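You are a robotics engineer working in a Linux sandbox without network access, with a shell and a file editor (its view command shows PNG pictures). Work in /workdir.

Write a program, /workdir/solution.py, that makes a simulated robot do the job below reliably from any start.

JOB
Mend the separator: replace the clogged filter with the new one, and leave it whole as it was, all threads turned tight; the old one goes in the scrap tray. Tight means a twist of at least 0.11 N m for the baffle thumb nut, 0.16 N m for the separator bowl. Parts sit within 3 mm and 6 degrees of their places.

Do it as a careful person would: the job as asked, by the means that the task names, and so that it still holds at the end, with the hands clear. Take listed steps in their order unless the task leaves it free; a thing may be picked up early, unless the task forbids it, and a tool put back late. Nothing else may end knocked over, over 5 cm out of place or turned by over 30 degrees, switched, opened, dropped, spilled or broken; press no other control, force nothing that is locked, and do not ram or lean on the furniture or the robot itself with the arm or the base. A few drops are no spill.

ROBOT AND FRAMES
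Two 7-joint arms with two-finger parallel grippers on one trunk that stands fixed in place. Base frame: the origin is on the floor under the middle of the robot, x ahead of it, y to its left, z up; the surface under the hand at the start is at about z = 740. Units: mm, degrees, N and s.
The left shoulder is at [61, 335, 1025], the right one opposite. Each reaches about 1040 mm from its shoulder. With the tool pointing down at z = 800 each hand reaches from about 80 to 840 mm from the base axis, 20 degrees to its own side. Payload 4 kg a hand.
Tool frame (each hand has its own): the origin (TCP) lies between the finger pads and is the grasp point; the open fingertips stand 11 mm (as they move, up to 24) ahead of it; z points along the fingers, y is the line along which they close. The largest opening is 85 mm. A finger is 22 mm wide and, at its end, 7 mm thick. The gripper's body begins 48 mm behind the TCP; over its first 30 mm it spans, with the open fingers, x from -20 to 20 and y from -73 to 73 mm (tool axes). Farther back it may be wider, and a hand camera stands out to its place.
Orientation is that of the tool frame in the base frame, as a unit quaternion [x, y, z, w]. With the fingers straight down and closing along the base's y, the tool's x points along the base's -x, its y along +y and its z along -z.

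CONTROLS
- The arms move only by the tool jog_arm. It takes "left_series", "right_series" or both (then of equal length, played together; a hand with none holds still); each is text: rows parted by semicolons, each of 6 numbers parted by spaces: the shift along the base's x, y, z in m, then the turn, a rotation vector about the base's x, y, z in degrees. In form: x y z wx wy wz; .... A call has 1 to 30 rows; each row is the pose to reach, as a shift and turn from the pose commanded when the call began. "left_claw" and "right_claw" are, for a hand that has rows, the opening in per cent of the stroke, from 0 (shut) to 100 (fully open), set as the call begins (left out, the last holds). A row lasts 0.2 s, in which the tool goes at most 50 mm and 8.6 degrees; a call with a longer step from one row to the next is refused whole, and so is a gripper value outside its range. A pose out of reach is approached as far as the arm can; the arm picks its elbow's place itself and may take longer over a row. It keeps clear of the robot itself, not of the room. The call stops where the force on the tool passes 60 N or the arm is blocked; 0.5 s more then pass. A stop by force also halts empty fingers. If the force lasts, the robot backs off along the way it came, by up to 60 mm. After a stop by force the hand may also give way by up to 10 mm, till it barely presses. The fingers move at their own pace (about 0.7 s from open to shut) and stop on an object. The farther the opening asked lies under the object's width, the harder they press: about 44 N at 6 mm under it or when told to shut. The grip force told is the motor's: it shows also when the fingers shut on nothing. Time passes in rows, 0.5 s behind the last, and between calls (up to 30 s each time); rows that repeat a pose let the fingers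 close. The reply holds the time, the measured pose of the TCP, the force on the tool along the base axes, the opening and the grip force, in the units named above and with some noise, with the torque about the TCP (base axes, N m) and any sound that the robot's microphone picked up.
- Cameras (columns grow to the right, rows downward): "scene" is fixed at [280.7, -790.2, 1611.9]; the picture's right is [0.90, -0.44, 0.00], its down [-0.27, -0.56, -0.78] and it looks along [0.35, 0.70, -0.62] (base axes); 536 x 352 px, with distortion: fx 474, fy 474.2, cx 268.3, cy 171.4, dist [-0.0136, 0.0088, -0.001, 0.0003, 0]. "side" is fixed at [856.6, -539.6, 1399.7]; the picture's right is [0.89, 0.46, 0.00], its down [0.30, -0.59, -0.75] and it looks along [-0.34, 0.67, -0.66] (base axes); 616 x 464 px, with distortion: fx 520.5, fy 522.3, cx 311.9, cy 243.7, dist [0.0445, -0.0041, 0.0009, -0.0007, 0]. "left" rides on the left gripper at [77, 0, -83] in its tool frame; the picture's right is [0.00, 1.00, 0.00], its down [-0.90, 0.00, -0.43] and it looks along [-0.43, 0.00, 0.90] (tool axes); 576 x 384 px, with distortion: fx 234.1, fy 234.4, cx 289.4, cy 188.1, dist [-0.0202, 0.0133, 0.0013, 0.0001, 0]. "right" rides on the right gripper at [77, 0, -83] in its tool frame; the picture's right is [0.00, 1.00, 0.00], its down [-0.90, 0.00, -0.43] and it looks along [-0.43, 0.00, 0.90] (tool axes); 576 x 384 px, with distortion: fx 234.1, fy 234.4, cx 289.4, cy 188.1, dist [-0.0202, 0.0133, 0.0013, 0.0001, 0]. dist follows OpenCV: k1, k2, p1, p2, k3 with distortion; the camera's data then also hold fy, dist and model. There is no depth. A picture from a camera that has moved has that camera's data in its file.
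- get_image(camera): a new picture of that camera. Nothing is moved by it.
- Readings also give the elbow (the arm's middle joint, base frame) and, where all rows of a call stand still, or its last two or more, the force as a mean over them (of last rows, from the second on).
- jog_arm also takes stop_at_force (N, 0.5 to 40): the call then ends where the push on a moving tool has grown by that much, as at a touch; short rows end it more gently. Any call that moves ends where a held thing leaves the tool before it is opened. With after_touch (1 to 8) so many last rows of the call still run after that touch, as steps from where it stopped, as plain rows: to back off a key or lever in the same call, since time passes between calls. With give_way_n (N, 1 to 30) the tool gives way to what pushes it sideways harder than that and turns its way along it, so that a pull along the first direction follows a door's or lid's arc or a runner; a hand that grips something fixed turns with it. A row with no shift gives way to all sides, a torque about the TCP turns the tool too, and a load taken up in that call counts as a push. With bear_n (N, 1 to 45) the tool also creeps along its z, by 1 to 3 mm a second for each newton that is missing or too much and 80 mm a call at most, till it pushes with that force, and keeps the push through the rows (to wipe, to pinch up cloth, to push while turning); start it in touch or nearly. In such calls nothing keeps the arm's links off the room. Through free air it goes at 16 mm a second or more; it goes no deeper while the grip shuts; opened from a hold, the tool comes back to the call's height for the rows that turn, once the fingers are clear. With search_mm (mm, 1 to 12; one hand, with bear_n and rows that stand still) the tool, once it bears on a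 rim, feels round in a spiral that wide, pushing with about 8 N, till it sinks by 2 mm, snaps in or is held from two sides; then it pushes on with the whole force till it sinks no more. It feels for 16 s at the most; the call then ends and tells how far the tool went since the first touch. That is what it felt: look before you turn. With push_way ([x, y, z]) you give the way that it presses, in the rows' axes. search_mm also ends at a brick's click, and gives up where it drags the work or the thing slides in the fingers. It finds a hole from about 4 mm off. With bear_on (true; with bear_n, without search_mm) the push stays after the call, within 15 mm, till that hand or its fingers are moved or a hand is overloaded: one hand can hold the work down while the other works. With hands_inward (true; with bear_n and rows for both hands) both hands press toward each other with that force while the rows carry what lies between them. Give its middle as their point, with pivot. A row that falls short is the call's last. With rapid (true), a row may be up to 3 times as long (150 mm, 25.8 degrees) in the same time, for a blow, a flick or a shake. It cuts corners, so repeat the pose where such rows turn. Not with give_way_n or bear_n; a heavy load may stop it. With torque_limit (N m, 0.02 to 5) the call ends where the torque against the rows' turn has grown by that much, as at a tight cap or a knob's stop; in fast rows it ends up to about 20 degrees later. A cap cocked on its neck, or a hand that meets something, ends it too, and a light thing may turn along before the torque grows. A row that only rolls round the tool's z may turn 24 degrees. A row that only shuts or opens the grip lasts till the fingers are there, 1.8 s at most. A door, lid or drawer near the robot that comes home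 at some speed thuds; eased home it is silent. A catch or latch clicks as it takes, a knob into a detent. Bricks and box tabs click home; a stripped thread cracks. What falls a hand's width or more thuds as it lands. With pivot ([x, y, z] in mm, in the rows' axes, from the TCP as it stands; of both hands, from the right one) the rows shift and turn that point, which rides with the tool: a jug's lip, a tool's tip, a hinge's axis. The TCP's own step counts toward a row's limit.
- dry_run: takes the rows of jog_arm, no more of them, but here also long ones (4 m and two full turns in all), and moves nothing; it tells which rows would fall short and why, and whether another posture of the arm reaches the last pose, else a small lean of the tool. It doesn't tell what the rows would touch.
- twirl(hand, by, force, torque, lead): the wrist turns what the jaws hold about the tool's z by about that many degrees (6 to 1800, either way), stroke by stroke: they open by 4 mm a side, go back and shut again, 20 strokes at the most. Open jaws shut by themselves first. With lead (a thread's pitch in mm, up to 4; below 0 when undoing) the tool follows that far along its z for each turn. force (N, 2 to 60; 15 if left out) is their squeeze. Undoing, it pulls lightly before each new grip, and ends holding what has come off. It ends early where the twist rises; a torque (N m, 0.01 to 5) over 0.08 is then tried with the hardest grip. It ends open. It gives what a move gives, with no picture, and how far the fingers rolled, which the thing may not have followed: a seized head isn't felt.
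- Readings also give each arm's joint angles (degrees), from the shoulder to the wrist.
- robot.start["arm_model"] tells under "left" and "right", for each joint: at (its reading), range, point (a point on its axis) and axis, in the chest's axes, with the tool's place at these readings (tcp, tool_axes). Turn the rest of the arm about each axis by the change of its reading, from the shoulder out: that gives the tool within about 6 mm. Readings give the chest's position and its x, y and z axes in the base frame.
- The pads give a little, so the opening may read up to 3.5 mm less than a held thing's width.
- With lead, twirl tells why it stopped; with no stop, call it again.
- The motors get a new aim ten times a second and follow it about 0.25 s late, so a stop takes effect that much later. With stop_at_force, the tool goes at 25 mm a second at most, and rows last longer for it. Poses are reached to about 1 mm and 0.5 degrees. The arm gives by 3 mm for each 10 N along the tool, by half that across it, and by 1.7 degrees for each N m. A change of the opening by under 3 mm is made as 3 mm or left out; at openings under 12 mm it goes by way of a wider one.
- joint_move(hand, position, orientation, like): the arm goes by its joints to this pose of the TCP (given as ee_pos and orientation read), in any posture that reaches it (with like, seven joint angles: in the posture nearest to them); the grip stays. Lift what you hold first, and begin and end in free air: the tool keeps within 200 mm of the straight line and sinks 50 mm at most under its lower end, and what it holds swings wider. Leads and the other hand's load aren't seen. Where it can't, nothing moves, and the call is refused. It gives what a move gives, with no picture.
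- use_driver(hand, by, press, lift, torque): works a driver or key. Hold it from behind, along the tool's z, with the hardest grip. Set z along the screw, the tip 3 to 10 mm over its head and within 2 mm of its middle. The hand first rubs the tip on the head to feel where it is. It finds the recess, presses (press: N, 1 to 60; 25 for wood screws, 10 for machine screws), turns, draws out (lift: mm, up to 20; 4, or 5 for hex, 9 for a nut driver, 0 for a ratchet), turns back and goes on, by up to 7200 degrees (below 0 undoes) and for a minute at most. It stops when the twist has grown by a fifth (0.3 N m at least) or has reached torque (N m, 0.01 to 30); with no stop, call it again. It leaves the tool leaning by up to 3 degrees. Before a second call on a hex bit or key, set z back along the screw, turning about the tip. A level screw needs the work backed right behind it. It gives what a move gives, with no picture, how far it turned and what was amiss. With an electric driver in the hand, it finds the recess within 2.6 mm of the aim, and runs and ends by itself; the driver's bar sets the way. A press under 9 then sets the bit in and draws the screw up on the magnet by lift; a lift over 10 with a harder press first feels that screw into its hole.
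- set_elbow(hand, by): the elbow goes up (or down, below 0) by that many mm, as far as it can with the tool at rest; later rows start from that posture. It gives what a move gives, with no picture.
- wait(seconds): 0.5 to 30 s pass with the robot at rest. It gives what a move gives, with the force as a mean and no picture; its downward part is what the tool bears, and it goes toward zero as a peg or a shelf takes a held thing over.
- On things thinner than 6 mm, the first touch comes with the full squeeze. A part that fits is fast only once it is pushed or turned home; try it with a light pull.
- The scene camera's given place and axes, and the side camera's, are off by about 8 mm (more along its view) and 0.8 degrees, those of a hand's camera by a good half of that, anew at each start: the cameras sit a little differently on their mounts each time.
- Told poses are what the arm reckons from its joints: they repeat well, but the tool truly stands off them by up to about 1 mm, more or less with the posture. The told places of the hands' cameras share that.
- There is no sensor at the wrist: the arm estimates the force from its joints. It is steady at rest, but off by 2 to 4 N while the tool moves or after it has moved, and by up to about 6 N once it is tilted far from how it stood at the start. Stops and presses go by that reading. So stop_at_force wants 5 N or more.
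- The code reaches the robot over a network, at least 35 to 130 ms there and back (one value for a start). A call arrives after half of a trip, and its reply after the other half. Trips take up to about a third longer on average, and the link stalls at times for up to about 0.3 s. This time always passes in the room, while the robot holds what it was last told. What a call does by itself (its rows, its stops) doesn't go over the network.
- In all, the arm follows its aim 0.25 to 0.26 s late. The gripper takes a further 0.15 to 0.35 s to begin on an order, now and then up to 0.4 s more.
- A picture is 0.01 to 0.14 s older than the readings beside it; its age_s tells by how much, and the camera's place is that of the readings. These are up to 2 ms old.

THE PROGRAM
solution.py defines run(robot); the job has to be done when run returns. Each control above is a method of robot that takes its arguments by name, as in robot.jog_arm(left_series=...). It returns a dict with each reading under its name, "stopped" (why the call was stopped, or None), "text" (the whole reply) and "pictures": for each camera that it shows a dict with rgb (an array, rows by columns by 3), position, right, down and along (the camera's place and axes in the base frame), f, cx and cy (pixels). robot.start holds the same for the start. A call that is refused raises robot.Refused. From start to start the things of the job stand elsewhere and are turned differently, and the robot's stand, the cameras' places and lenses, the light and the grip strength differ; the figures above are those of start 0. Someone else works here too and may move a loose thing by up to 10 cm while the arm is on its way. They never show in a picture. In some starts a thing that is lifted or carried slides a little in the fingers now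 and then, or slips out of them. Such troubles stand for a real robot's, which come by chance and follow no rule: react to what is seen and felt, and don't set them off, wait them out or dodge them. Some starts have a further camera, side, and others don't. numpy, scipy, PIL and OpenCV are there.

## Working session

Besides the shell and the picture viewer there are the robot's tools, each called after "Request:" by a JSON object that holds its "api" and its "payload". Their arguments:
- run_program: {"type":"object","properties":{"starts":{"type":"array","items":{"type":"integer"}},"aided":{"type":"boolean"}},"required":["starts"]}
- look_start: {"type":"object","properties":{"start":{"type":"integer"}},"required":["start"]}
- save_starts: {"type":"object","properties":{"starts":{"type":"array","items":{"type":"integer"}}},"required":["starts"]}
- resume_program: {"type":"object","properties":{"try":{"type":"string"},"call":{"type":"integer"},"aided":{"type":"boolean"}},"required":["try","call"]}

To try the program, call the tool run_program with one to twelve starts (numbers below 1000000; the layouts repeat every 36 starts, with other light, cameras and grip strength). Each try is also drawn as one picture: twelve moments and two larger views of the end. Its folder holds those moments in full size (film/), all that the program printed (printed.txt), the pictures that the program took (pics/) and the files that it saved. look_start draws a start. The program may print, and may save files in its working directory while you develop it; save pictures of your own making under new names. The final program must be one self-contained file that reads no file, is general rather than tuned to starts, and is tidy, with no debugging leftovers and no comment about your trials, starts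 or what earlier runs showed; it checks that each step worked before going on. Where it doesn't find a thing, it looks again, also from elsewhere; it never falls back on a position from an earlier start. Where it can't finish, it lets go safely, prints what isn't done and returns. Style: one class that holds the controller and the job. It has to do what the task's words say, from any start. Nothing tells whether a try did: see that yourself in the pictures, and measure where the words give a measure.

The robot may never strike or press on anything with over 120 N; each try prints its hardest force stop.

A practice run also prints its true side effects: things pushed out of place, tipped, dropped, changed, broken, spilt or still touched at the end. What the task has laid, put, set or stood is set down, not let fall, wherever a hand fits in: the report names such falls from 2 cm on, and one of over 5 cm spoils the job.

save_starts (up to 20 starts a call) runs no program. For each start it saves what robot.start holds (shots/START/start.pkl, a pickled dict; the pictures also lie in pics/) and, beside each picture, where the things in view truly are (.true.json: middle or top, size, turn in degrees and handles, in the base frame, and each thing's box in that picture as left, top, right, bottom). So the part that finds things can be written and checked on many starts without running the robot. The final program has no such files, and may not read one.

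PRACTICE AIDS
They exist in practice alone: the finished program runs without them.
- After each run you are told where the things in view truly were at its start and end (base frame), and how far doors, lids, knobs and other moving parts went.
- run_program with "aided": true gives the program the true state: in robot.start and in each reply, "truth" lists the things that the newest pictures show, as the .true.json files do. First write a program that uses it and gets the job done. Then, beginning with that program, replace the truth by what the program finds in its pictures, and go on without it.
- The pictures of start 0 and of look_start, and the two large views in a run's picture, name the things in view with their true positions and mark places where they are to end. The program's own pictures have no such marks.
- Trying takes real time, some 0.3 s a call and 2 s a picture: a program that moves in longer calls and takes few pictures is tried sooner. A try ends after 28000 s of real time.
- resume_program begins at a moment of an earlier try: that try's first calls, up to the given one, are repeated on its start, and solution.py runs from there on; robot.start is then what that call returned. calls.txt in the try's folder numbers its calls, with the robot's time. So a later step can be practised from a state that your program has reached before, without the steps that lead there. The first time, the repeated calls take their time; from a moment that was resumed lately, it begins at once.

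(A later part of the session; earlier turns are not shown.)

```bash
cd /workdir && ls && wc -l main.py && sed -n 1,420p main.py
```

```text
base.py
dbg.py
dev
drop.py
e_carry.py
exp.py
flt.sh
holds.py
lg.sh
lk.py
main.py
mont.py
pics
runs
shots
solution.py
start0
steep.txt
t10.py
t11.py
t12.py
t13.py
t14.py
t15.py
t16.py
t17.py
t18.py
t5.py
t6.py
t7.py
t8.py
t9.py
tools.py
1164 main.py
"""Replaces the clogged filter of an air separator and screws the separator together again.

Units are mm, degrees, N and N m, in the base frame.
A stance of the hand is (x, y, z, heading, tilt): the heading is the direction of the hand's camera
side, and the tilt raises that side. A pose of a thing is (x, y, z, heading, lean): its middle, and
how far its axis leans from upright toward the heading.
"""
from contextlib import suppress
from types import SimpleNamespace as Record

import cv2
import numpy as np
from scipy.optimize import least_squares
from scipy.spatial.transform import Rotation

# Heights of the work place and of the separator's head, which lies loose in a wooden block.
TABLE = 740.0
MAT = TABLE + 8
TRAY_FLOOR, TRAY_RIM = MAT + 4, MAT + 22
BLOCK_TOP, PORT_AXIS, HEAD_TOP, BOSS_TOP, STUD_TOP = MAT + 16, MAT + 26, MAT + 36, MAT + 46, MAT + 84
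POCKET_PLAY = 0.9

# The arm: from the TCP back to the wrist, the longest stretch to the wrist, the last joint's range.
WRIST, STRETCH, ROLL_LIMIT = 309.5, 733.0, 166.0
# The hand: its camera's place, the tilts that keep it off the table, its widest gap, its longest turn.
CAMERA = np.array([77.0, 0.0, -83.0])
LEAST_TILT, MOST_TILT = -35, 55
FULL_GAP, STROKE = 85.0, 280.0

UP = np.array([0.0, 0.0, 1.0, 0.0, 0.0])
# Channels of a view; only pale things are bright in PALE, and the mat, wood and tray are bright in GROUND.
RED, BLUE, PALE, GROUND = range(4)


# ---- solids

def cylinder(radius, low, high):
    angle = np.linspace(0, 2 * np.pi, 32, endpoint=False)
    rim = radius * np.c_[np.cos(angle), np.sin(angle)]
    return np.vstack([np.c_[rim, np.full(32, z)] for z in (low, high)])


def box(x, y, z, pitch=np.inf):
    """Points that fill a box at the given pitch; without one, its corners."""
    axes = [np.linspace(a, b, max(2, int(np.ceil(abs(b - a) / pitch)) + 1)) for a, b in (x, y, z)]
    return np.stack(np.meshgrid(*axes), -1).reshape(-1, 3)


def fingertip(gap):
    """How far the fingertips stand ahead of the TCP."""
    return np.sqrt(57.5 ** 2 - (gap / 2 - 5.5) ** 2) - 33


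def finger_solids(gap, pitch=np.inf):
    tip, half = fingertip(gap), gap / 2
    finger = [box((-11, 11), (half, half + 8), (tip, tip - 38), pitch),
              box((-11, 11), (half + 8, half + 14), (tip - 20, tip - 38), pitch),
              box((-20, 20), (half - 3, half + 30), (tip - 38, -50), pitch)]
    return finger + [solid * [1, -1, 1] for solid in finger] + [box((-20, 20), (-73, 73), (-48, -70), pitch)]


def hand_points(gap):
    body = [box((-56, 45), (-45, 45), (-82, -240), 25), box((68, 104), (-15, 15), (-77, -115), 15)]
    return np.vstack(finger_solids(gap, 13) + body)


# The block, and the ports, the head and the stud, about the middle of the block's face.
WOOD = box((-41, 41), (-41, 41), (-16, 0))
METAL = [box((-44, 44), (-8, 8), (2, 18)), box((-23, 23), (-23, 23), (0, 30)), cylinder(4, 0, STUD_TOP - BLOCK_TOP)]

# An outline is (points of a convex solid, channel, +1 if the solid is the brighter side).
BLOCK_FACE = (box((-40.1, 40.1), (-40.1, 40.1), (0, 0)), RED, 1)
HEAD_FACE = (box((-22, 22), (-22, 22), (0, 0)), BLUE, 1)
PORTS = [(cylinder(5, 30 * side, 43 * side)[:, ::-1] + [0, 0, PORT_AXIS - HEAD_TOP], BLUE, -1) for side in (1, -1)]
COLLAR = (cylinder(21.5, -35.2, -22.2), GROUND, -1)
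NIPPLE = (cylinder(4.5, 26.9, 35.1), BLUE, -1)
SHELL = np.vstack([COLLAR[0], cylinder(20, -22, 26), NIPPLE[0]])
DISC, TUBE, BORE = cylinder(13, -6, 6), cylinder(11, -13, 13), (cylinder(4.2, 11.5, 11.5), RED, -1)

# grip is the height of the pads' hold over the foot, and slide how far the part can slide and still be held.
# The foot is at mouth where the part meets what it goes onto, at rest when it is only laid on, and at seat
# when it is in its place.
FILTER = dict(radius=11, width=22, height=26, grip=15, slide=11, mouth=STUD_TOP, rest=BOSS_TOP, seat=BOSS_TOP, pitch=0)
PARTS = {
    'bowl': Record(radius=21.5, width=40, height=70.5, grip=21, slide=40, mouth=BOSS_TOP, rest=HEAD_TOP + 4.3,
                   seat=HEAD_TOP, pitch=1.5, tight=0.16, solid=SHELL, outlines=[COLLAR, NIPPLE]),
    'nut': Record(radius=13, width=26, height=12, grip=9.5, slide=5, mouth=STUD_TOP, rest=STUD_TOP - 4.5,
                  seat=STUD_TOP - 12, pitch=1.25, tight=0.11, solid=DISC, outlines=[(DISC, GROUND, -1)]),
    'old filter': Record(**FILTER, solid=TUBE, outlines=[(TUBE, GROUND, -1), BORE]),
    'new filter': Record(**FILTER, solid=TUBE, outlines=[(TUBE, PALE, 1), BORE]),
}


# ---- stances and poses

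def nearest_turn(angle, reference):
    return reference + (angle - reference + 180) % 360 - 180


def direction(heading):
    return np.array([np.cos(np.radians(heading)), np.sin(np.radians(heading)), 0, 0, 0])


def apart(first, second):
    """The level distance between two points."""
    return np.hypot(first[0] - second[0], first[1] - second[1])


def within(point, pose, length, width):
    """Whether a point is over a rectangle of that half length and half width."""
    along, across = [(point[:2] - pose[:2]) @ direction(pose[3] + turn)[:2] for turn in (0, 90)]
    return abs(along) < length and abs(across) < width


def line(start, end, step, spin=7.0):
    way = end - start
    count = int(np.ceil(max(np.linalg.norm(way[:3]) / step, np.linalg.norm(way[3:]) / spin, 1)))
    return list(np.linspace(start, end, count + 1)[1:])


def tool_axes(stance):
    return Rotation.from_euler('ZYX', [stance[3], -stance[4], 180], degrees=True)


def on_tool(points, stance):
    return tool_axes(stance).apply(points) + stance[:3]


def on_thing(points, pose):
    return Rotation.from_euler('ZY', pose[3:], degrees=True).apply(points) + pose[:3]


def body(name, pose):
    return on_thing(PARTS[name].solid, pose)


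def upright(name, point, foot):
    return np.r_[point[:2], foot + PARTS[name].height / 2, 0, 0]


def resting(name, pose, floor):
    """The pose in which a part comes to rest on a floor when it is let go."""
    part = PARTS[name]
    if abs(pose[4]) > 45:
        return np.r_[pose[:2], floor + part.radius, pose[3] + 180 * (pose[4] < 0), 90]
    return upright(name, on_thing([0, 0, -part.height / 2], pose), floor)


def upright_tilt(name, pose, stance):
    """The tilt of the hand at which a part so gripped stands upright; a filter may stand on either end."""
    tilt = stance[4] + pose[4] * np.sign(direction(pose[3]) @ direction(stance[3]))
    return (tilt + 80) % 180 - 80 if 'filter' in name else tilt


def off_floor(name, stance, floor):
    """Raises a stance till the fingertips, shut on a part, are clear of a floor."""
    tip = fingertip(PARTS[name].width)
    return stance + UP * max(floor + 1.5 - on_tool([[11, 0, tip], [-11, 0, tip]], stance)[:, 2].min(), 0)


def gripping(name, pose, heading, tilt):
    """The stance that has the pads on a resting part."""
    part, stance = PARTS[name], np.r_[0, 0, 0, heading, tilt]
    hold = on_thing([0, 0, part.grip - part.height / 2], pose)
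    stance[:3] = hold - on_tool([0, 0, fingertip(part.width) - 8], stance)
    return off_floor(name, stance, body(name, pose)[:, 2].min())


# ---- pictures

def view_of(picture, mount):
    """A picture with its camera; mount is the shift and turn by which the camera sits off its told place."""
    rgb = np.asarray(picture['rgb'], np.float32)
    light = cv2.split(cv2.GaussianBlur((rgb / 255) ** 2.2, (0, 0), 0.6))[::2]
    red, green, blue = cv2.split(cv2.GaussianBlur(rgb, (0, 0), 0.8))
    blueness = (blue - red) / (blue + red + 10)
    mat = blueness >= min(0.15, blueness.max())
    clear = np.zeros(red.shape, np.float32)
    clear[4:-4, 4:-4] = 1
    axes = Rotation.from_matrix(np.array([picture[name] for name in ('right', 'down', 'along')]).T).as_matrix()
    return Record(light=[*light, np.minimum(*light), np.maximum(light[RED], 2.5 * light[BLUE])], clear=clear, mat=mat,
                  tint=blueness - np.median(blueness[mat]) + 0.33, redness=red / (green + 5),
                  shade=red / (np.median(green[mat]) + 1), position=np.array(picture['position'], float),
                  axes=axes, mount=mount, focal=np.array([picture['f'], picture.get('fy', picture['f'])]),
                  centre=np.array([picture['cx'], picture['cy']]),
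                  dist=np.array(picture.get('dist', np.zeros(5)), float))


def camera_of(view):
    return (view.position + view.axes @ view.mount[:3],
            view.axes @ Rotation.from_rotvec(view.mount[3:], degrees=True).as_matrix())


def project(view, points):
    origin, axes = camera_of(view)
    local = (points - origin) @ axes
    x, y = np.clip(local[:, :2] / np.maximum(local[:, 2:], 1), -3, 3).T
    k1, k2, p1, p2, k3 = view.dist
    r = x * x + y * y
    gain = 1 + r * (k1 + r * (k2 + r * k3))
    bent = np.c_[x * gain + 2 * p1 * x * y + p2 * (r + 2 * x * x), y * gain + 2 * p2 * x * y + p1 * (r + 2 * y * y)]
    return bent * view.focal + view.centre


def on_level(view, pixel, height):
    """Where the ray through a pixel meets a level plane."""
    origin, axes = camera_of(view)
    bent = ((np.asarray(pixel, float) - view.centre) / view.focal).reshape(1, 1, 2)
    ray = axes @ np.r_[cv2.undistortPoints(bent, np.eye(3), view.dist)[0, 0], 1]
    return origin + ray * (height - origin[2]) / min(ray[2], -1e-3)


def sample(image, pixels):
    """The image's values at an array (rows, columns, 2) of pixels; zero outside of it."""
    return cv2.remap(image.astype(np.float32, copy=False), pixels.astype(np.float32), None, cv2.INTER_LINEAR)


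def map_of(view, image, height):
    """An image laid out on a level plane in cells of 4 mm, and the cells' places."""
    cells = np.stack(np.meshgrid(np.arange(300, 1000, 4.0), np.arange(-700, 700, 4.0), [height]), -1)[:, :, 0]
    pixels = project(view, cells.reshape(-1, 3)).reshape(*cells.shape[:2], 2)
    return sample(image * view.clear, pixels), cells


def paint(mask, pixels, grow=0):
    hull = np.round(cv2.convexHull(pixels.astype(np.float32)) * 8).astype(np.int32)
    cv2.fillConvexPoly(mask, hull, 1, shift=3)
    if grow:
        cv2.polylines(mask, [hull], True, 1, 2 * grow, shift=3)
    return mask


def covered(view, solids, grow=0):
    """The pixels that some convex solids take up."""
    mask = np.zeros(view.clear.shape, np.uint8)
    for solid in solids:
        paint(mask, project(view, solid), grow)
    return mask > 0


def contour(pixels):
    """Even steps round the hull of some pixels: the two hull corners of each, its place and normal."""
    first = cv2.convexHull(pixels.astype(np.float32), returnPoints=False)[:, 0]
    second = np.roll(first, -1)
    side = pixels[second] - pixels[first]
    length = np.linalg.norm(side, axis=1) + 1e-9
    end = np.cumsum(length)
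    way = np.arange(int(np.clip(end[-1] / 1.5, 12, 200))) + 0.5
    way *= end[-1] / len(way)
    k = np.searchsorted(end, way)
    along = side[k] / length[k, None]
    return first[k], second[k], pixels[second[k]] - along * (end[k] - way)[:, None], along[:, ::-1] * [1, -1]


def contrast(view, outlines, pose):
    """How well the outlines of a thing divide the picture, from -1 to 1 for each."""
    total = 0
    for points, channel, sign in outlines:
        _, _, place, normal = contour(project(view, on_thing(points, pose)))
        inner, outer = sample(view.light[channel], np.stack([place - 1.5 * normal, place + 1.5 * normal]))
        total += np.clip(sign * 2.5 * (inner - outer) / (inner + outer + 0.004), -1, 1).mean()
    return total


def edges(view, pixels, channel, sign, reach):
    """Edge points within reach of an outline, each with its hull corners, and the count looked for."""
    first, second, place, normal = contour(pixels)
    offset = np.arange(-reach - 3, reach + 3.1, 0.5)
    profile = sample(view.light[channel], place[:, None] + offset[:, None] * normal[:, None])
    slope = sign * (profile[:, :-4] - profile[:, 4:])
    step = slope / (profile[:, :-4] + profile[:, 4:] + 0.004)
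    offset, row, window = offset[2:-2], np.arange(len(place)), np.arange(-4, 5)
    peak = 4 + np.argmax((slope * np.abs(step) * np.exp(-(offset / reach) ** 2))[:, 4:-4], axis=1)
    for _ in range(3):
        peak = np.clip(peak + np.sign(slope[row, peak + 1] - slope[row, peak - 1]).astype(int), 4, len(offset) - 5)
    weight = np.maximum(slope[row[:, None], peak[:, None] + window] - 0.35 * slope[row, peak, None], 0) + 1e-9
    found = place + normal * (offset[peak] + 0.5 * (weight @ window) / weight.sum(1))[:, None]
    visible = sample(view.clear, place[None])[0] > 0.9
    good = visible & (step[row, peak] > 0.1)
    return first[good], second[good], found[good], max(visible.sum(), 0.7 * len(place))


def distances(pixels, first, second, found):
    side, way = pixels[second] - pixels[first], found - pixels[first]
    return (way[:, 0] * side[:, 1] - way[:, 1] * side[:, 0]) / (np.linalg.norm(side, axis=1) + 1e-9)


def fit(views, things, spread, reaches):
    """Finds the changes that lay things(changes), a list of (outline, pose), on the edges in the views.

    Also gives the support: the share of the outlines that then lies on an edge.
    """
    def drawn(values):
        placed = things(values)
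        return [(view, project(view, on_thing(points, pose)), *colour)
                for view in views for (points, *colour), pose in placed]

    def misfit(values):
        return np.concatenate([distances(outline[1], *mark[:3]) for outline, mark in zip(drawn(values), marks)]
                              + [values / spread])

    changes = np.zeros(len(spread))
    for reach in reaches:
        marks = [edges(*outline, reach) for outline in drawn(changes)]
        result = least_squares(misfit, changes, loss='soft_l1' if reach > 3 else 'cauchy', f_scale=reach / 4,
                               ftol=1e-4, max_nfev=20)
        changes = result.x
    return changes, (np.abs(result.fun[:-len(spread)]) < 1).sum() / max(sum(mark[3] for mark in marks), 30)


def stands_out(name, view):
    """The pixels whose colour may be that of a part, and is not that of the mat, the table or the tray."""
    if name == 'old filter':
        return (view.tint < 0) & (view.redness > 1.08) & (view.redness < 2.1) & (view.shade < 1.5)
    mat = view.mat.astype(np.float32)
    level = cv2.blur(view.tint * mat, (91, 91)) / np.maximum(cv2.blur(mat, (91, 91)), 1e-3)
    return (view.tint < np.maximum(level - 0.12, 0.12)) & (view.tint > -0.16)


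def coloured_as(name, view, pose):
    """Whether the colours within a part's silhouette are that part's."""
    inside = covered(view, [body(name, pose)]) & (view.clear > 0)
    if inside.sum() < 20:
        return False
    tint, shade = np.median(view.tint[inside]), np.percentile(view.shade[inside], 80)
    return {'old filter': tint < -0.15 and 1.08 < np.median(view.redness[inside]) < 2.1,
            'new filter': abs(tint) < 0.16 and shade > 0.85,
            'nut': abs(tint) < 0.16 and shade < 1.1,
            'bowl': tint > -0.15}[name]


def confirm(name, view, pose, spread=(10, 10, 0, 10)):
    """Refines a part's pose by about the spread in x, y, z and heading; also gives the support for it."""
    free = np.flatnonzero(spread[:4 if pose[4] else 3])
    freedoms = np.eye(5)[free]
    fits = [fit([view], lambda values: [(outline, pose + values @ freedoms) for outline in PARTS[name].outlines],
                np.array(spread, float)[free], reaches) for reaches in ((6, 3, 2), (2, 2))]
    changes, support = max(fits, key=lambda result: result[1])
    pose = pose + changes @ freedoms
    return pose, support * coloured_as(name, view, pose)


def matched(name, view, evidence, pose):
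    """Shifts a pose to where its silhouette covers most evidence; gives the share covered and the pose."""
    pixels = project(view, body(name, pose))
    corner = np.floor(pixels.min(0)).astype(int)
    size = np.minimum(np.ceil(pixels.max(0)).astype(int) - corner + 1, 300)
    slack = int(size.max() * 0.6)
    shape = paint(np.zeros(size[::-1], np.uint8), pixels - corner).astype(np.float32)
    patch = sample(evidence, np.stack(np.meshgrid(*[np.arange(-slack, n + slack) for n in size]), -1) + corner)
    _, amount, _, shift = cv2.minMaxLoc(cv2.matchTemplate(patch, shape, cv2.TM_CCORR))
    middle = project(view, pose[None, :3])[0] + shift - slack
    return amount / (shape.sum() + 1), np.r_[on_level(view, middle, pose[2]), pose[3:]]


def best_pose(name, view, blob, unknown, standing):
    """The (score, pose) that best explains a blob of pixels as a part, standing about there or lying."""
    evidence = np.where(unknown, 0, blob - 0.5).astype(np.float32)
    floor = standing[2] - PARTS[name].height / 2
    lying = sorted((matched(name, view, evidence, resting(name, np.r_[standing[:3], turn, 90], floor))
                    for turn in range(0, 360, 15)), key=lambda match: -match[0])
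    scored = []
    for _, pose in [matched(name, view, evidence, standing)] + lying[:6]:
        pose, support = confirm(name, view, pose)
        shown = covered(view, [body(name, pose)]) & ~unknown
        overlap = (shown & blob).sum() / (shown | blob).sum()
        scored.append(((support > 0.3) * ((support + overlap) / 2 + 0.08 * (pose[4] == 0)), pose))
    return max(scored, key=lambda match: match[0])


def spot_block(views):
    """The place of a wooden square with the blue mat all round it, or None."""
    radius = 4 * np.hypot(*np.mgrid[-22:23, -22:23])
    inner, outer = [((radius > a) & (radius < b)).astype(np.float32) for a, b in ((30, 40), (60, 84))]
    best, most = None, 0.3
    for view in views:
        wood, cells = map_of(view, (view.tint < -0.1) & (view.redness < 1.7), BLOCK_TOP)
        mat, _ = map_of(view, view.mat, BLOCK_TOP)
        score = cv2.filter2D(wood, -1, inner / inner.sum()) * cv2.filter2D(mat, -1, outer / outer.sum())
        if score.max() > most:
            best, most = cells.reshape(-1, 3)[score.argmax()], score.max()
    return best


def spot_tray(view):
    """The pose of the red tray, or None if the view doesn't show most of it."""
    red, cells = map_of(view, view.redness > 2.1, TRAY_RIM - 4)
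    closed = cv2.morphologyEx((red > 0.5).astype(np.uint8), cv2.MORPH_CLOSE, np.ones((5, 5)))
    count, labels, stats, _ = cv2.connectedComponentsWithStats(closed)
    if count < 2:
        return None
    places = cells[labels == 1 + stats[1:, cv2.CC_STAT_AREA].argmax()][:, :2]
    middle, size, angle = cv2.minAreaRect(places.astype(np.float32))
    if 100 < max(size) < 145 and 70 < min(size) < 112:
        return np.r_[middle, TRAY_RIM, angle + 90 * (size[1] > size[0]), 0]
    return None


class SeparatorJob:
    """Drives one arm through the job while the other stands aside.

    A step that goes wrong raises RuntimeError; it is then begun again after a new look at its part.
    """

    def __init__(self, robot):
        self.robot, self.now = robot, robot.start
        self.hand = self.shoulder = self.winding = self.aim = self.aim_axes = None
        self.mount = np.zeros(6)
        self.block = self.head = self.tray = self.mat_edges = None
        self.away = 0.0
        self.poses = {}
        self.held = self.hold = None

    # ---- the arm

    def read(self, name):
        return np.array(self.now[f'{self.hand}_{name}'], float)

    def use(self, hand):
        model = self.robot.start['arm_model'][hand]
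```

```bash
cd /workdir && sed -n 420,800p main.py
```

```text
        model = self.robot.start['arm_model'][hand]
        self.hand = hand
        self.shoulder = np.array(model['point'][1]) + self.robot.start['chest position']
        self.winding = np.sign(model['axis'][6][2])
        self.resync()

    def bearing(self, point):
        return np.degrees(np.arctan2(point[1] - self.shoulder[1], point[0] - self.shoulder[0]))

    def stretch(self, stance):
        return np.linalg.norm(on_tool([0, 0, -WRIST], stance) - self.shoulder)

    def roll_room(self, way):
        """How far the heading may still turn up (+1) or down (-1)."""
        return ROLL_LIMIT - way * self.winding * self.read('joint angles')[6]

    def headings(self, point):
        """Headings that the wrist allows over a point; they include those square to the block."""
        return self.away + 15 * (np.round((self.bearing(point) - self.away) / 15) + np.arange(-9, 10))

    def measured(self):
        position, side = self.read('ee_pos'), Rotation.from_quat(self.read('orientation')).apply([1, 0, 0])
        wound = self.bearing(position) + self.winding * self.read('joint angles')[6]
        heading = nearest_turn(np.degrees(np.arctan2(side[1], side[0])), wound)
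        return np.r_[position, heading, np.degrees(np.arcsin(side[2]))]

    def resync(self):
        """Counts further rows from where the tool is, not from where it was sent."""
        self.aim, self.aim_axes = self.measured(), Rotation.from_quat(self.read('orientation'))

    def rest(self):
        self.now = self.robot.wait(seconds=0.5)

    def follow(self, path, **options):
        """Sends the stances as rows; false if the arm stopped or fell well short."""
        for first in range(0, len(path), 24):
            rows, last = [], np.zeros(3)
            for stance in path[first:first + 24]:
                turn = (tool_axes(stance) * self.aim_axes.inv()).as_rotvec(degrees=True)
                if turn @ last < -1000:
                    turn *= 1 - 360 / np.linalg.norm(turn)
                last = turn
                rows.append(' '.join(f'{value:.5f}' for value in np.r_[(stance[:3] - self.aim[:3]) / 1000, turn]))
            self.now = self.robot.jog_arm(**{f'{self.hand}_series': '; '.join(rows)}, **options)
            self.aim, self.aim_axes = np.array(stance), tool_axes(stance)
            failed = self.now['stopped'] or np.linalg.norm(self.measured() - stance) > 10
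            if failed or 'out of reach' in self.now['text']:
                self.resync()
            if failed:
                return False
        return True

    def move(self, stance, step=20.0, **options):
        done = self.follow(line(self.aim, stance, step), **options)
        self.check_hold()
        return done

    def settle(self, stance, tolerance=0.7):
        """Moves to a stance and corrects till the reading agrees with it."""
        for _ in range(5):
            if np.abs(stance - self.aim).max() > 0.01:
                self.move(stance)
            self.rest()
            self.resync()
            if apart(stance, self.aim) < tolerance and abs(stance[2] - self.aim[2]) < 1:
                break

    def lower(self, depth):
        """Goes down till the tool touches something twice at one height; false if it doesn't, well past that depth."""
        goal, touch = self.aim - (depth + 10) * UP, np.inf
        while not self.move(goal, 1.5, stop_at_force=6):
            if touch - self.aim[2] < 1:
                return True
            touch = self.aim[2]
        return False

    def reach_down(self, stance):
        """Brings the open fingers straight down round a part."""
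        self.settle(np.r_[stance[:2], self.aim[2], stance[3:]])
        if not any(self.move(stance, 5, stop_at_force=8) or self.aim[2] < stance[2] + 2.5 for _ in range(2)):
            raise RuntimeError('the fingers met something on their way down')
        self.settle(stance)

    def stand(self, stance):
        """Brings the arm to a stance by its joints, with its elbow up and its wrist unwound."""
        bearing = self.bearing(stance)
        like = [self.winding * bearing, 25, 0, 80, 0, 70, self.winding * (stance[3] - bearing)]
        self.now = self.robot.joint_move(hand=self.hand, position=list(stance[:3]),
                                         orientation=list(tool_axes(stance).as_quat()), like=like)
        self.resync()

    # ---- the grip

    def set_gap(self, gap):
        self.now = self.robot.jog_arm(**{f'{self.hand}_series': '0 0 0 0 0 0',
                                         f'{self.hand}_claw': 100 * min(gap / FULL_GAP, 1)})

    def grips(self, name):
        if self.read('finger_force') < 5:
            self.rest()
        return abs(self.read('finger_gap') - PARTS[name].width) < 4.5

    def squeeze(self, name):
        self.set_gap(PARTS[name].width - 10)
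        if not self.grips(name):
            self.rest()
            if not self.grips(name):
                raise RuntimeError(f'the fingers did not close on the {name}')

    def take(self, name, pose):
        """Counts the gripped part, which is at that pose, as riding between the fingers."""
        stance = self.measured()
        offset = tool_axes(stance).inv().apply(pose[:3] - stance[:3]) * [1, 0, 1]
        self.held, self.hold = name, Record(offset=offset, tilt=upright_tilt(name, pose, stance))
        del self.poses[name]

    def release(self, floor):
        name, self.held = self.held, None
        self.poses[name] = resting(name, self.carried(self.measured()), floor)
        self.set_gap(PARTS[name].width + 12)

    def check_hold(self):
        name = self.held
        if name and not self.grips(name):
            self.release(MAT)
            raise RuntimeError(f'the {name} slipped out of the fingers')

    def carried(self, stance):
        """The held part's pose when the hand has that stance."""
        return np.r_[on_tool(self.hold.offset, stance), stance[3], self.hold.tilt - stance[4]]

    def carrying(self, point, foot, heading, tilt):
        """The stance that brings the held part over a point, with its lowest edge at that height."""
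        stance = np.r_[0, 0, 0, heading, tilt]
        pose = self.carried(stance)
        return stance + np.r_[point[:2] - pose[:2], foot - body(self.held, pose)[:, 2].min(), 0, 0]

    def foot(self):
        """The height of the held part's lowest edge."""
        return body(self.held, self.carried(self.measured()))[:, 2].min()

    # ---- finding a way among the things on the table

    def on_stud(self, pose):
        return apart(pose, self.head) < 6

    def in_tray(self, point):
        return self.tray is not None and within(point, self.tray, 58, 43)

    def beyond(self, points):
        """How far points lie behind the separator, across the mat."""
        return (points[..., :2] - self.block[:2]) @ direction(self.away)[:2]

    def floor_at(self, point):
        if self.in_tray(point):
            return TRAY_FLOOR
        if within(point, self.block, 44, 44):
            return BLOCK_TOP
        return MAT if self.mat_edges[0] < self.beyond(point) < self.mat_edges[1] else TABLE

    def obstacles(self, without):
        """Rounded boxes: x, y, heading, half length, half width, rounding, top. The leaflet is a stair of them."""
        at = self.block[[0, 1, 3]]
        boxes = [[*at, 40, 40, 0, BLOCK_TOP], [*at, 43, 8, 0, PORT_AXIS + 8], [*at, 22, 22, 0, HEAD_TOP],
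                 [*at, 0, 0, 16, BOSS_TOP], [*at, 0, 0, 4, STUD_TOP]]
        for level in range(1, 7):
            middle = self.block + direction(self.away) * (self.mat_edges[1] + 80 + 28 * level)
            boxes.append([*middle[:2], self.away, 100, 260, 0, MAT + 45 * level])
        if self.tray is not None:
            for side, out, half in ((0, 58, 45), (90, 43, 60), (180, 58, 45), (270, 43, 60)):
                middle = self.tray + out * direction(self.tray[3] + side)
                boxes.append([*middle[:2], self.tray[3] + side, 1, half, 3, TRAY_RIM])
        for name, pose in self.poses.items():
            if name != without:
                part = PARTS[name]
                shape = (part.height / 2, part.radius, 0) if pose[4] else (0, 0, part.radius)
                boxes.append([*pose[:2], pose[3], *shape, body(name, pose)[:, 2].max()])
        return np.array(boxes)

    def gaps(self, points, without=None):
        """For each point and obstacle, how far it is beside and above it."""
        x, y, heading, length, width, rounding, top = self.obstacles(without).T
        dx, dy = points[:, :1] - x, points[:, 1:2] - y
        cos, sin = np.cos(np.radians(heading)), np.sin(np.radians(heading))
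        beside = np.hypot(np.maximum(np.abs(dx * cos + dy * sin) - length, 0),
                          np.maximum(np.abs(dy * cos - dx * sin) - width, 0)) - rounding
        return np.maximum(beside, 0), points[:, 2:] - top

    def moving_points(self, stance, gap):
        points = on_tool(hand_points(gap), stance)
        return np.vstack([points, body(self.held, self.carried(stance))]) if self.held else points

    def travel(self, stance, margin=8.0):
        """Goes up, across and down to a stance, or as near above it as is clear, also if a held part slides."""
        step = 25.0 if self.held else 40.0
        margin += PARTS[self.held].slide if self.held else 0
        path = np.array([self.aim] + line(self.aim, stance, 20))
        for point in path:
            points = self.moving_points(point, float(self.read('finger_gap')))
            beside, above = self.gaps(points)
            lowest = min(above[beside < 14].min(initial=np.inf), points[:, 2].min() - MAT - 12)
            point[2] += max(margin - lowest, 0)
        heights = np.pad(path[:, 2], 1, 'edge')
        heights = np.maximum(np.maximum(heights[:-2], heights[2:]), path[:, 2])
        end = path[-1].copy()
        path[:, 2] = np.minimum(np.maximum.accumulate(heights), np.maximum.accumulate(heights[::-1])[::-1])
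        if path[0, 2] > self.aim[2] + 1:
            self.move(path[0])
        corners = [self.aim, *path[1:], end]
        arrived = self.follow([row for a, b in zip(corners, corners[1:]) for row in line(a, b, step, 7.1)])
        self.check_hold()
        if not arrived:
            raise RuntimeError('the arm could not get to where it had to')

    def clearance(self, name, stance):
        """How near the hand, barely open round a part, comes to other things."""
        beside, above = self.gaps(self.moving_points(stance, PARTS[name].width + 6), name)
        return np.hypot(beside, np.maximum(above, 0)).min()

    def awkwardness(self, name, stance):
        """What speaks against handling a part in a stance; infinite if that is out of reach or not clear."""
        turn = abs(stance[3] - self.bearing(stance))
        clearance = self.clearance(name, stance) if turn < 140 and self.stretch(stance) < STRETCH else 0
        if clearance < 1.5:
            return np.inf
        strain = 0.02 * (turn + abs(stance[3] - self.aim[3])) + max(self.stretch(stance + 60 * UP) - 715, 0)
        return strain + 90 / min(clearance, 18) - 5

    def best_stance(self, name, options):
        """Of some (cost, stance) for handling a part, the stance whose cost and awkwardness are least."""
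        best, least = None, np.inf
        for cost, stance in sorted(options, key=lambda option: option[0]):
            if cost < least:
                cost += self.awkwardness(name, stance)
            if cost < least:
                best, least = stance, cost
        if best is None:
            raise RuntimeError(f'there is no room to handle the {name}')
        return best

    def free_spots(self, name):
        """Some (cost, point) on the mat near the separator where a part can stand and be gripped again."""
        spots = []
        for distance in range(95, 200, 15):
            for turn in range(0, 360, 15):
                point = self.block + distance * direction(self.away + turn)
                inside = min(self.beyond(point) - self.mat_edges[0], self.mat_edges[1] - self.beyond(point))
                room = self.gaps(point[None, :3])[0].min() - PARTS[name].radius
                stretch = self.stretch(np.r_[point[:2], MAT + 80, 0, 0])
                lack = max(55 - room, 0) + max(45 - inside, 0) + max(stretch - 690, 0)
                if not self.in_tray(point):
                    spots.append((0.1 * (distance + 0.2 * (stretch + apart(point, self.aim)) + 4 * lack), point))
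        return sorted(spots, key=lambda spot: spot[0])[:10]

    def above_head(self, height, heading):
        return np.r_[self.head[:2], height, heading, 0]

    def overlooking(self, point, height, turn=0):
        """The stance from which the camera, at that height over the mat, looks down on a point."""
        for tilt in (20, 28, 36, 44):
            stance = np.r_[0, 0, 0, self.away + turn, tilt]
            eye = np.r_[point[:2], MAT + height] - direction(stance[3])[:3] * height * (tilt - 10) / 60
            stance[:3] = eye - on_tool(CAMERA, stance)
            if self.stretch(stance) < STRETCH - 15:
                break
        return stance

    # ---- seeing

    def look(self):
        """A view from the hand at rest, in which the fingers and a held part count as hiding what is behind them."""
        self.rest()
        self.check_hold()
        view = view_of(self.robot.get_image(camera=self.hand)['pictures'][self.hand], self.mount)
        solids = [on_tool(solid, self.measured()) for solid in finger_solids(float(self.read('finger_gap')))]
        if self.held:
            solids.append(body(self.held, self.carried(self.measured())))
        view.clear[covered(view, solids, 3)] = 0
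        return view

    def calibrate(self, views):
        """Fits the block and the camera's mount to the views; the bowl's nipple shows where the head is."""
        def things(values):
            self.mount[:] = mount + values[:6]
            block = self.block + [*values[6:8], 0, values[8], 0]
            return [(BLOCK_FACE, block), (NIPPLE, upright('bowl', block[:2] + values[9:], HEAD_TOP))]

        mount = self.mount.copy()
        changes, support = fit(views, things, np.array([4, 4, 8, 0.4, 0.4, 0.4, 20, 20, 10, 0.5, 0.5]),
                               (12, 6, 3, 2, 2))
        if support < 0.3:
            raise RuntimeError('the separator was not seen clearly')
        (_, self.block), (_, bowl) = things(changes)
        self.head = np.r_[bowl[:2], HEAD_TOP, self.block[3], 0]

    def refind_head(self, view):
        """Follows small shifts of the mat, and of the head in its block."""
        def things(values):
            block = self.block + [*values[:2], 0, values[2], 0]
            return [(BLOCK_FACE, block), (HEAD_FACE, block + [*values[3:5], HEAD_TOP - BLOCK_TOP, values[5], 0])]

        changes, support = fit([view], things, np.array([5, 5, 3, 0.2, 0.2, 0.7]), (6, 3, 2))
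        if support > 0.3:
            changes[3:] *= np.hypot(*changes[3:5]) < POCKET_PLAY
            (_, self.block), (_, self.head) = things(changes)

    def head_lifted(self, view):
        return max(range(11), key=lambda rise: contrast(view, [HEAD_FACE, *PORTS], self.head + rise * UP)) > 3

    def seen_on_stud(self, name, view):
        """The height of a part's foot if the view shows it on the head, else None."""
        part = PARTS[name]
        if name == 'new filter':
            shank = covered(view, [on_thing(cylinder(4, 12, 20), self.head)])
            return part.seat if np.mean(view.tint[shank] < -0.25) < 0.15 else None
        poses = [upright(name, self.head, foot) for foot in np.arange(part.seat - 1, part.rest + 7)]
        pose = max(poses, key=lambda pose: contrast(view, part.outlines, pose))
        pose, support = confirm(name, view, pose, (0, 0, 5))
        return pose[2] - part.height / 2 if support > 0.3 else None

    def spot_part(self, name, view, least):
        """The pose of a loose part that is in plain view and scores more than that; else None."""
        solids = [on_thing(solid, self.block) for solid in METAL + [WOOD] * (name == 'old filter')]
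        solids += [body(other, pose) for other, pose in self.poses.items() if other != name]
        unknown = (view.clear == 0) | covered(view, solids, 1)
        mask = cv2.morphologyEx((stands_out(name, view) & ~unknown).astype(np.uint8), cv2.MORPH_OPEN, np.ones((3, 3)))
        count, labels, stats, middles = cv2.connectedComponentsWithStats(mask)
        best = None
        for k in range(1, count):
            floor = BLOCK_TOP
            for _ in range(3):
                point = on_level(view, middles[k], floor + PARTS[name].radius)
                floor = self.floor_at(point)
            standing = upright(name, point, floor)
            if (apart(point, self.block) < 480 and -300 < self.beyond(point) < self.mat_edges[1] + 25
                    and 0.3 < stats[k, cv2.CC_STAT_AREA] / (covered(view, [body(name, standing)]).sum() + 1) < 3):
                score, pose = best_pose(name, view, labels == k, unknown, standing)
                if score > least and sample(view.clear, project(view, body(name, pose))[None]).mean() > 0.8:
                    best, least = pose, score
        return best

    def note_loose_things(self, view):
        """Updates the places of the tray and of the loose parts; it takes a clear sight to overrule a known one."""
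        tray = spot_tray(view)
        if tray is not None:
            self.tray = tray
        for name in PARTS:
            known = self.poses.get(name)
            if name == self.held or known is not None and (self.on_stud(known) or confirm(name, view, known)[1] > 0.4):
                continue
            pose = self.spot_part(name, view, 0.6 if known is None else 0.75)
            if pose is not None:
                self.poses[name] = pose

    def recheck(self, name):
        """Makes sure from close by that a loose part is about where it is thought to be, and refines its pose."""
        pose, support = confirm(name, self.look(), self.poses[name])
        if support < 0.35 or apart(pose, self.poses[name]) > 6:
            raise RuntimeError(f'the {name} is not where it was expected')
        self.poses[name] = pose
        return pose

    def inspect(self, name):
        """Looks at the separator from just above; gives the height of the part's foot if it sits there, else None."""
        part, bearing = PARTS[name], self.bearing(self.head)
        heading = np.clip(self.aim[3], bearing - 135, bearing + 135)
        self.set_gap(part.width + 12)
        for turn in (0, 80 if heading < bearing else -80):
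            self.travel(self.above_head(max(part.rest + part.height, STUD_TOP) + 25, heading + turn), 3)
            view = self.look()
            self.refind_head(view)
            foot = self.seen_on_stud(name, view)
            if foot is not None:
                self.poses[name] = upright(name, self.head, foot)
                return foot
        return None

    def search(self, last, found, turn=0):
        """Looks down on a place, and then over the whole mat, till found() holds."""
        places = [(last, 240)] + [(self.block + distance * direction(self.away + side), 300)
                                  for distance, side in ((90, 180), (90, 0), (200, 90), (200, 270))]
```

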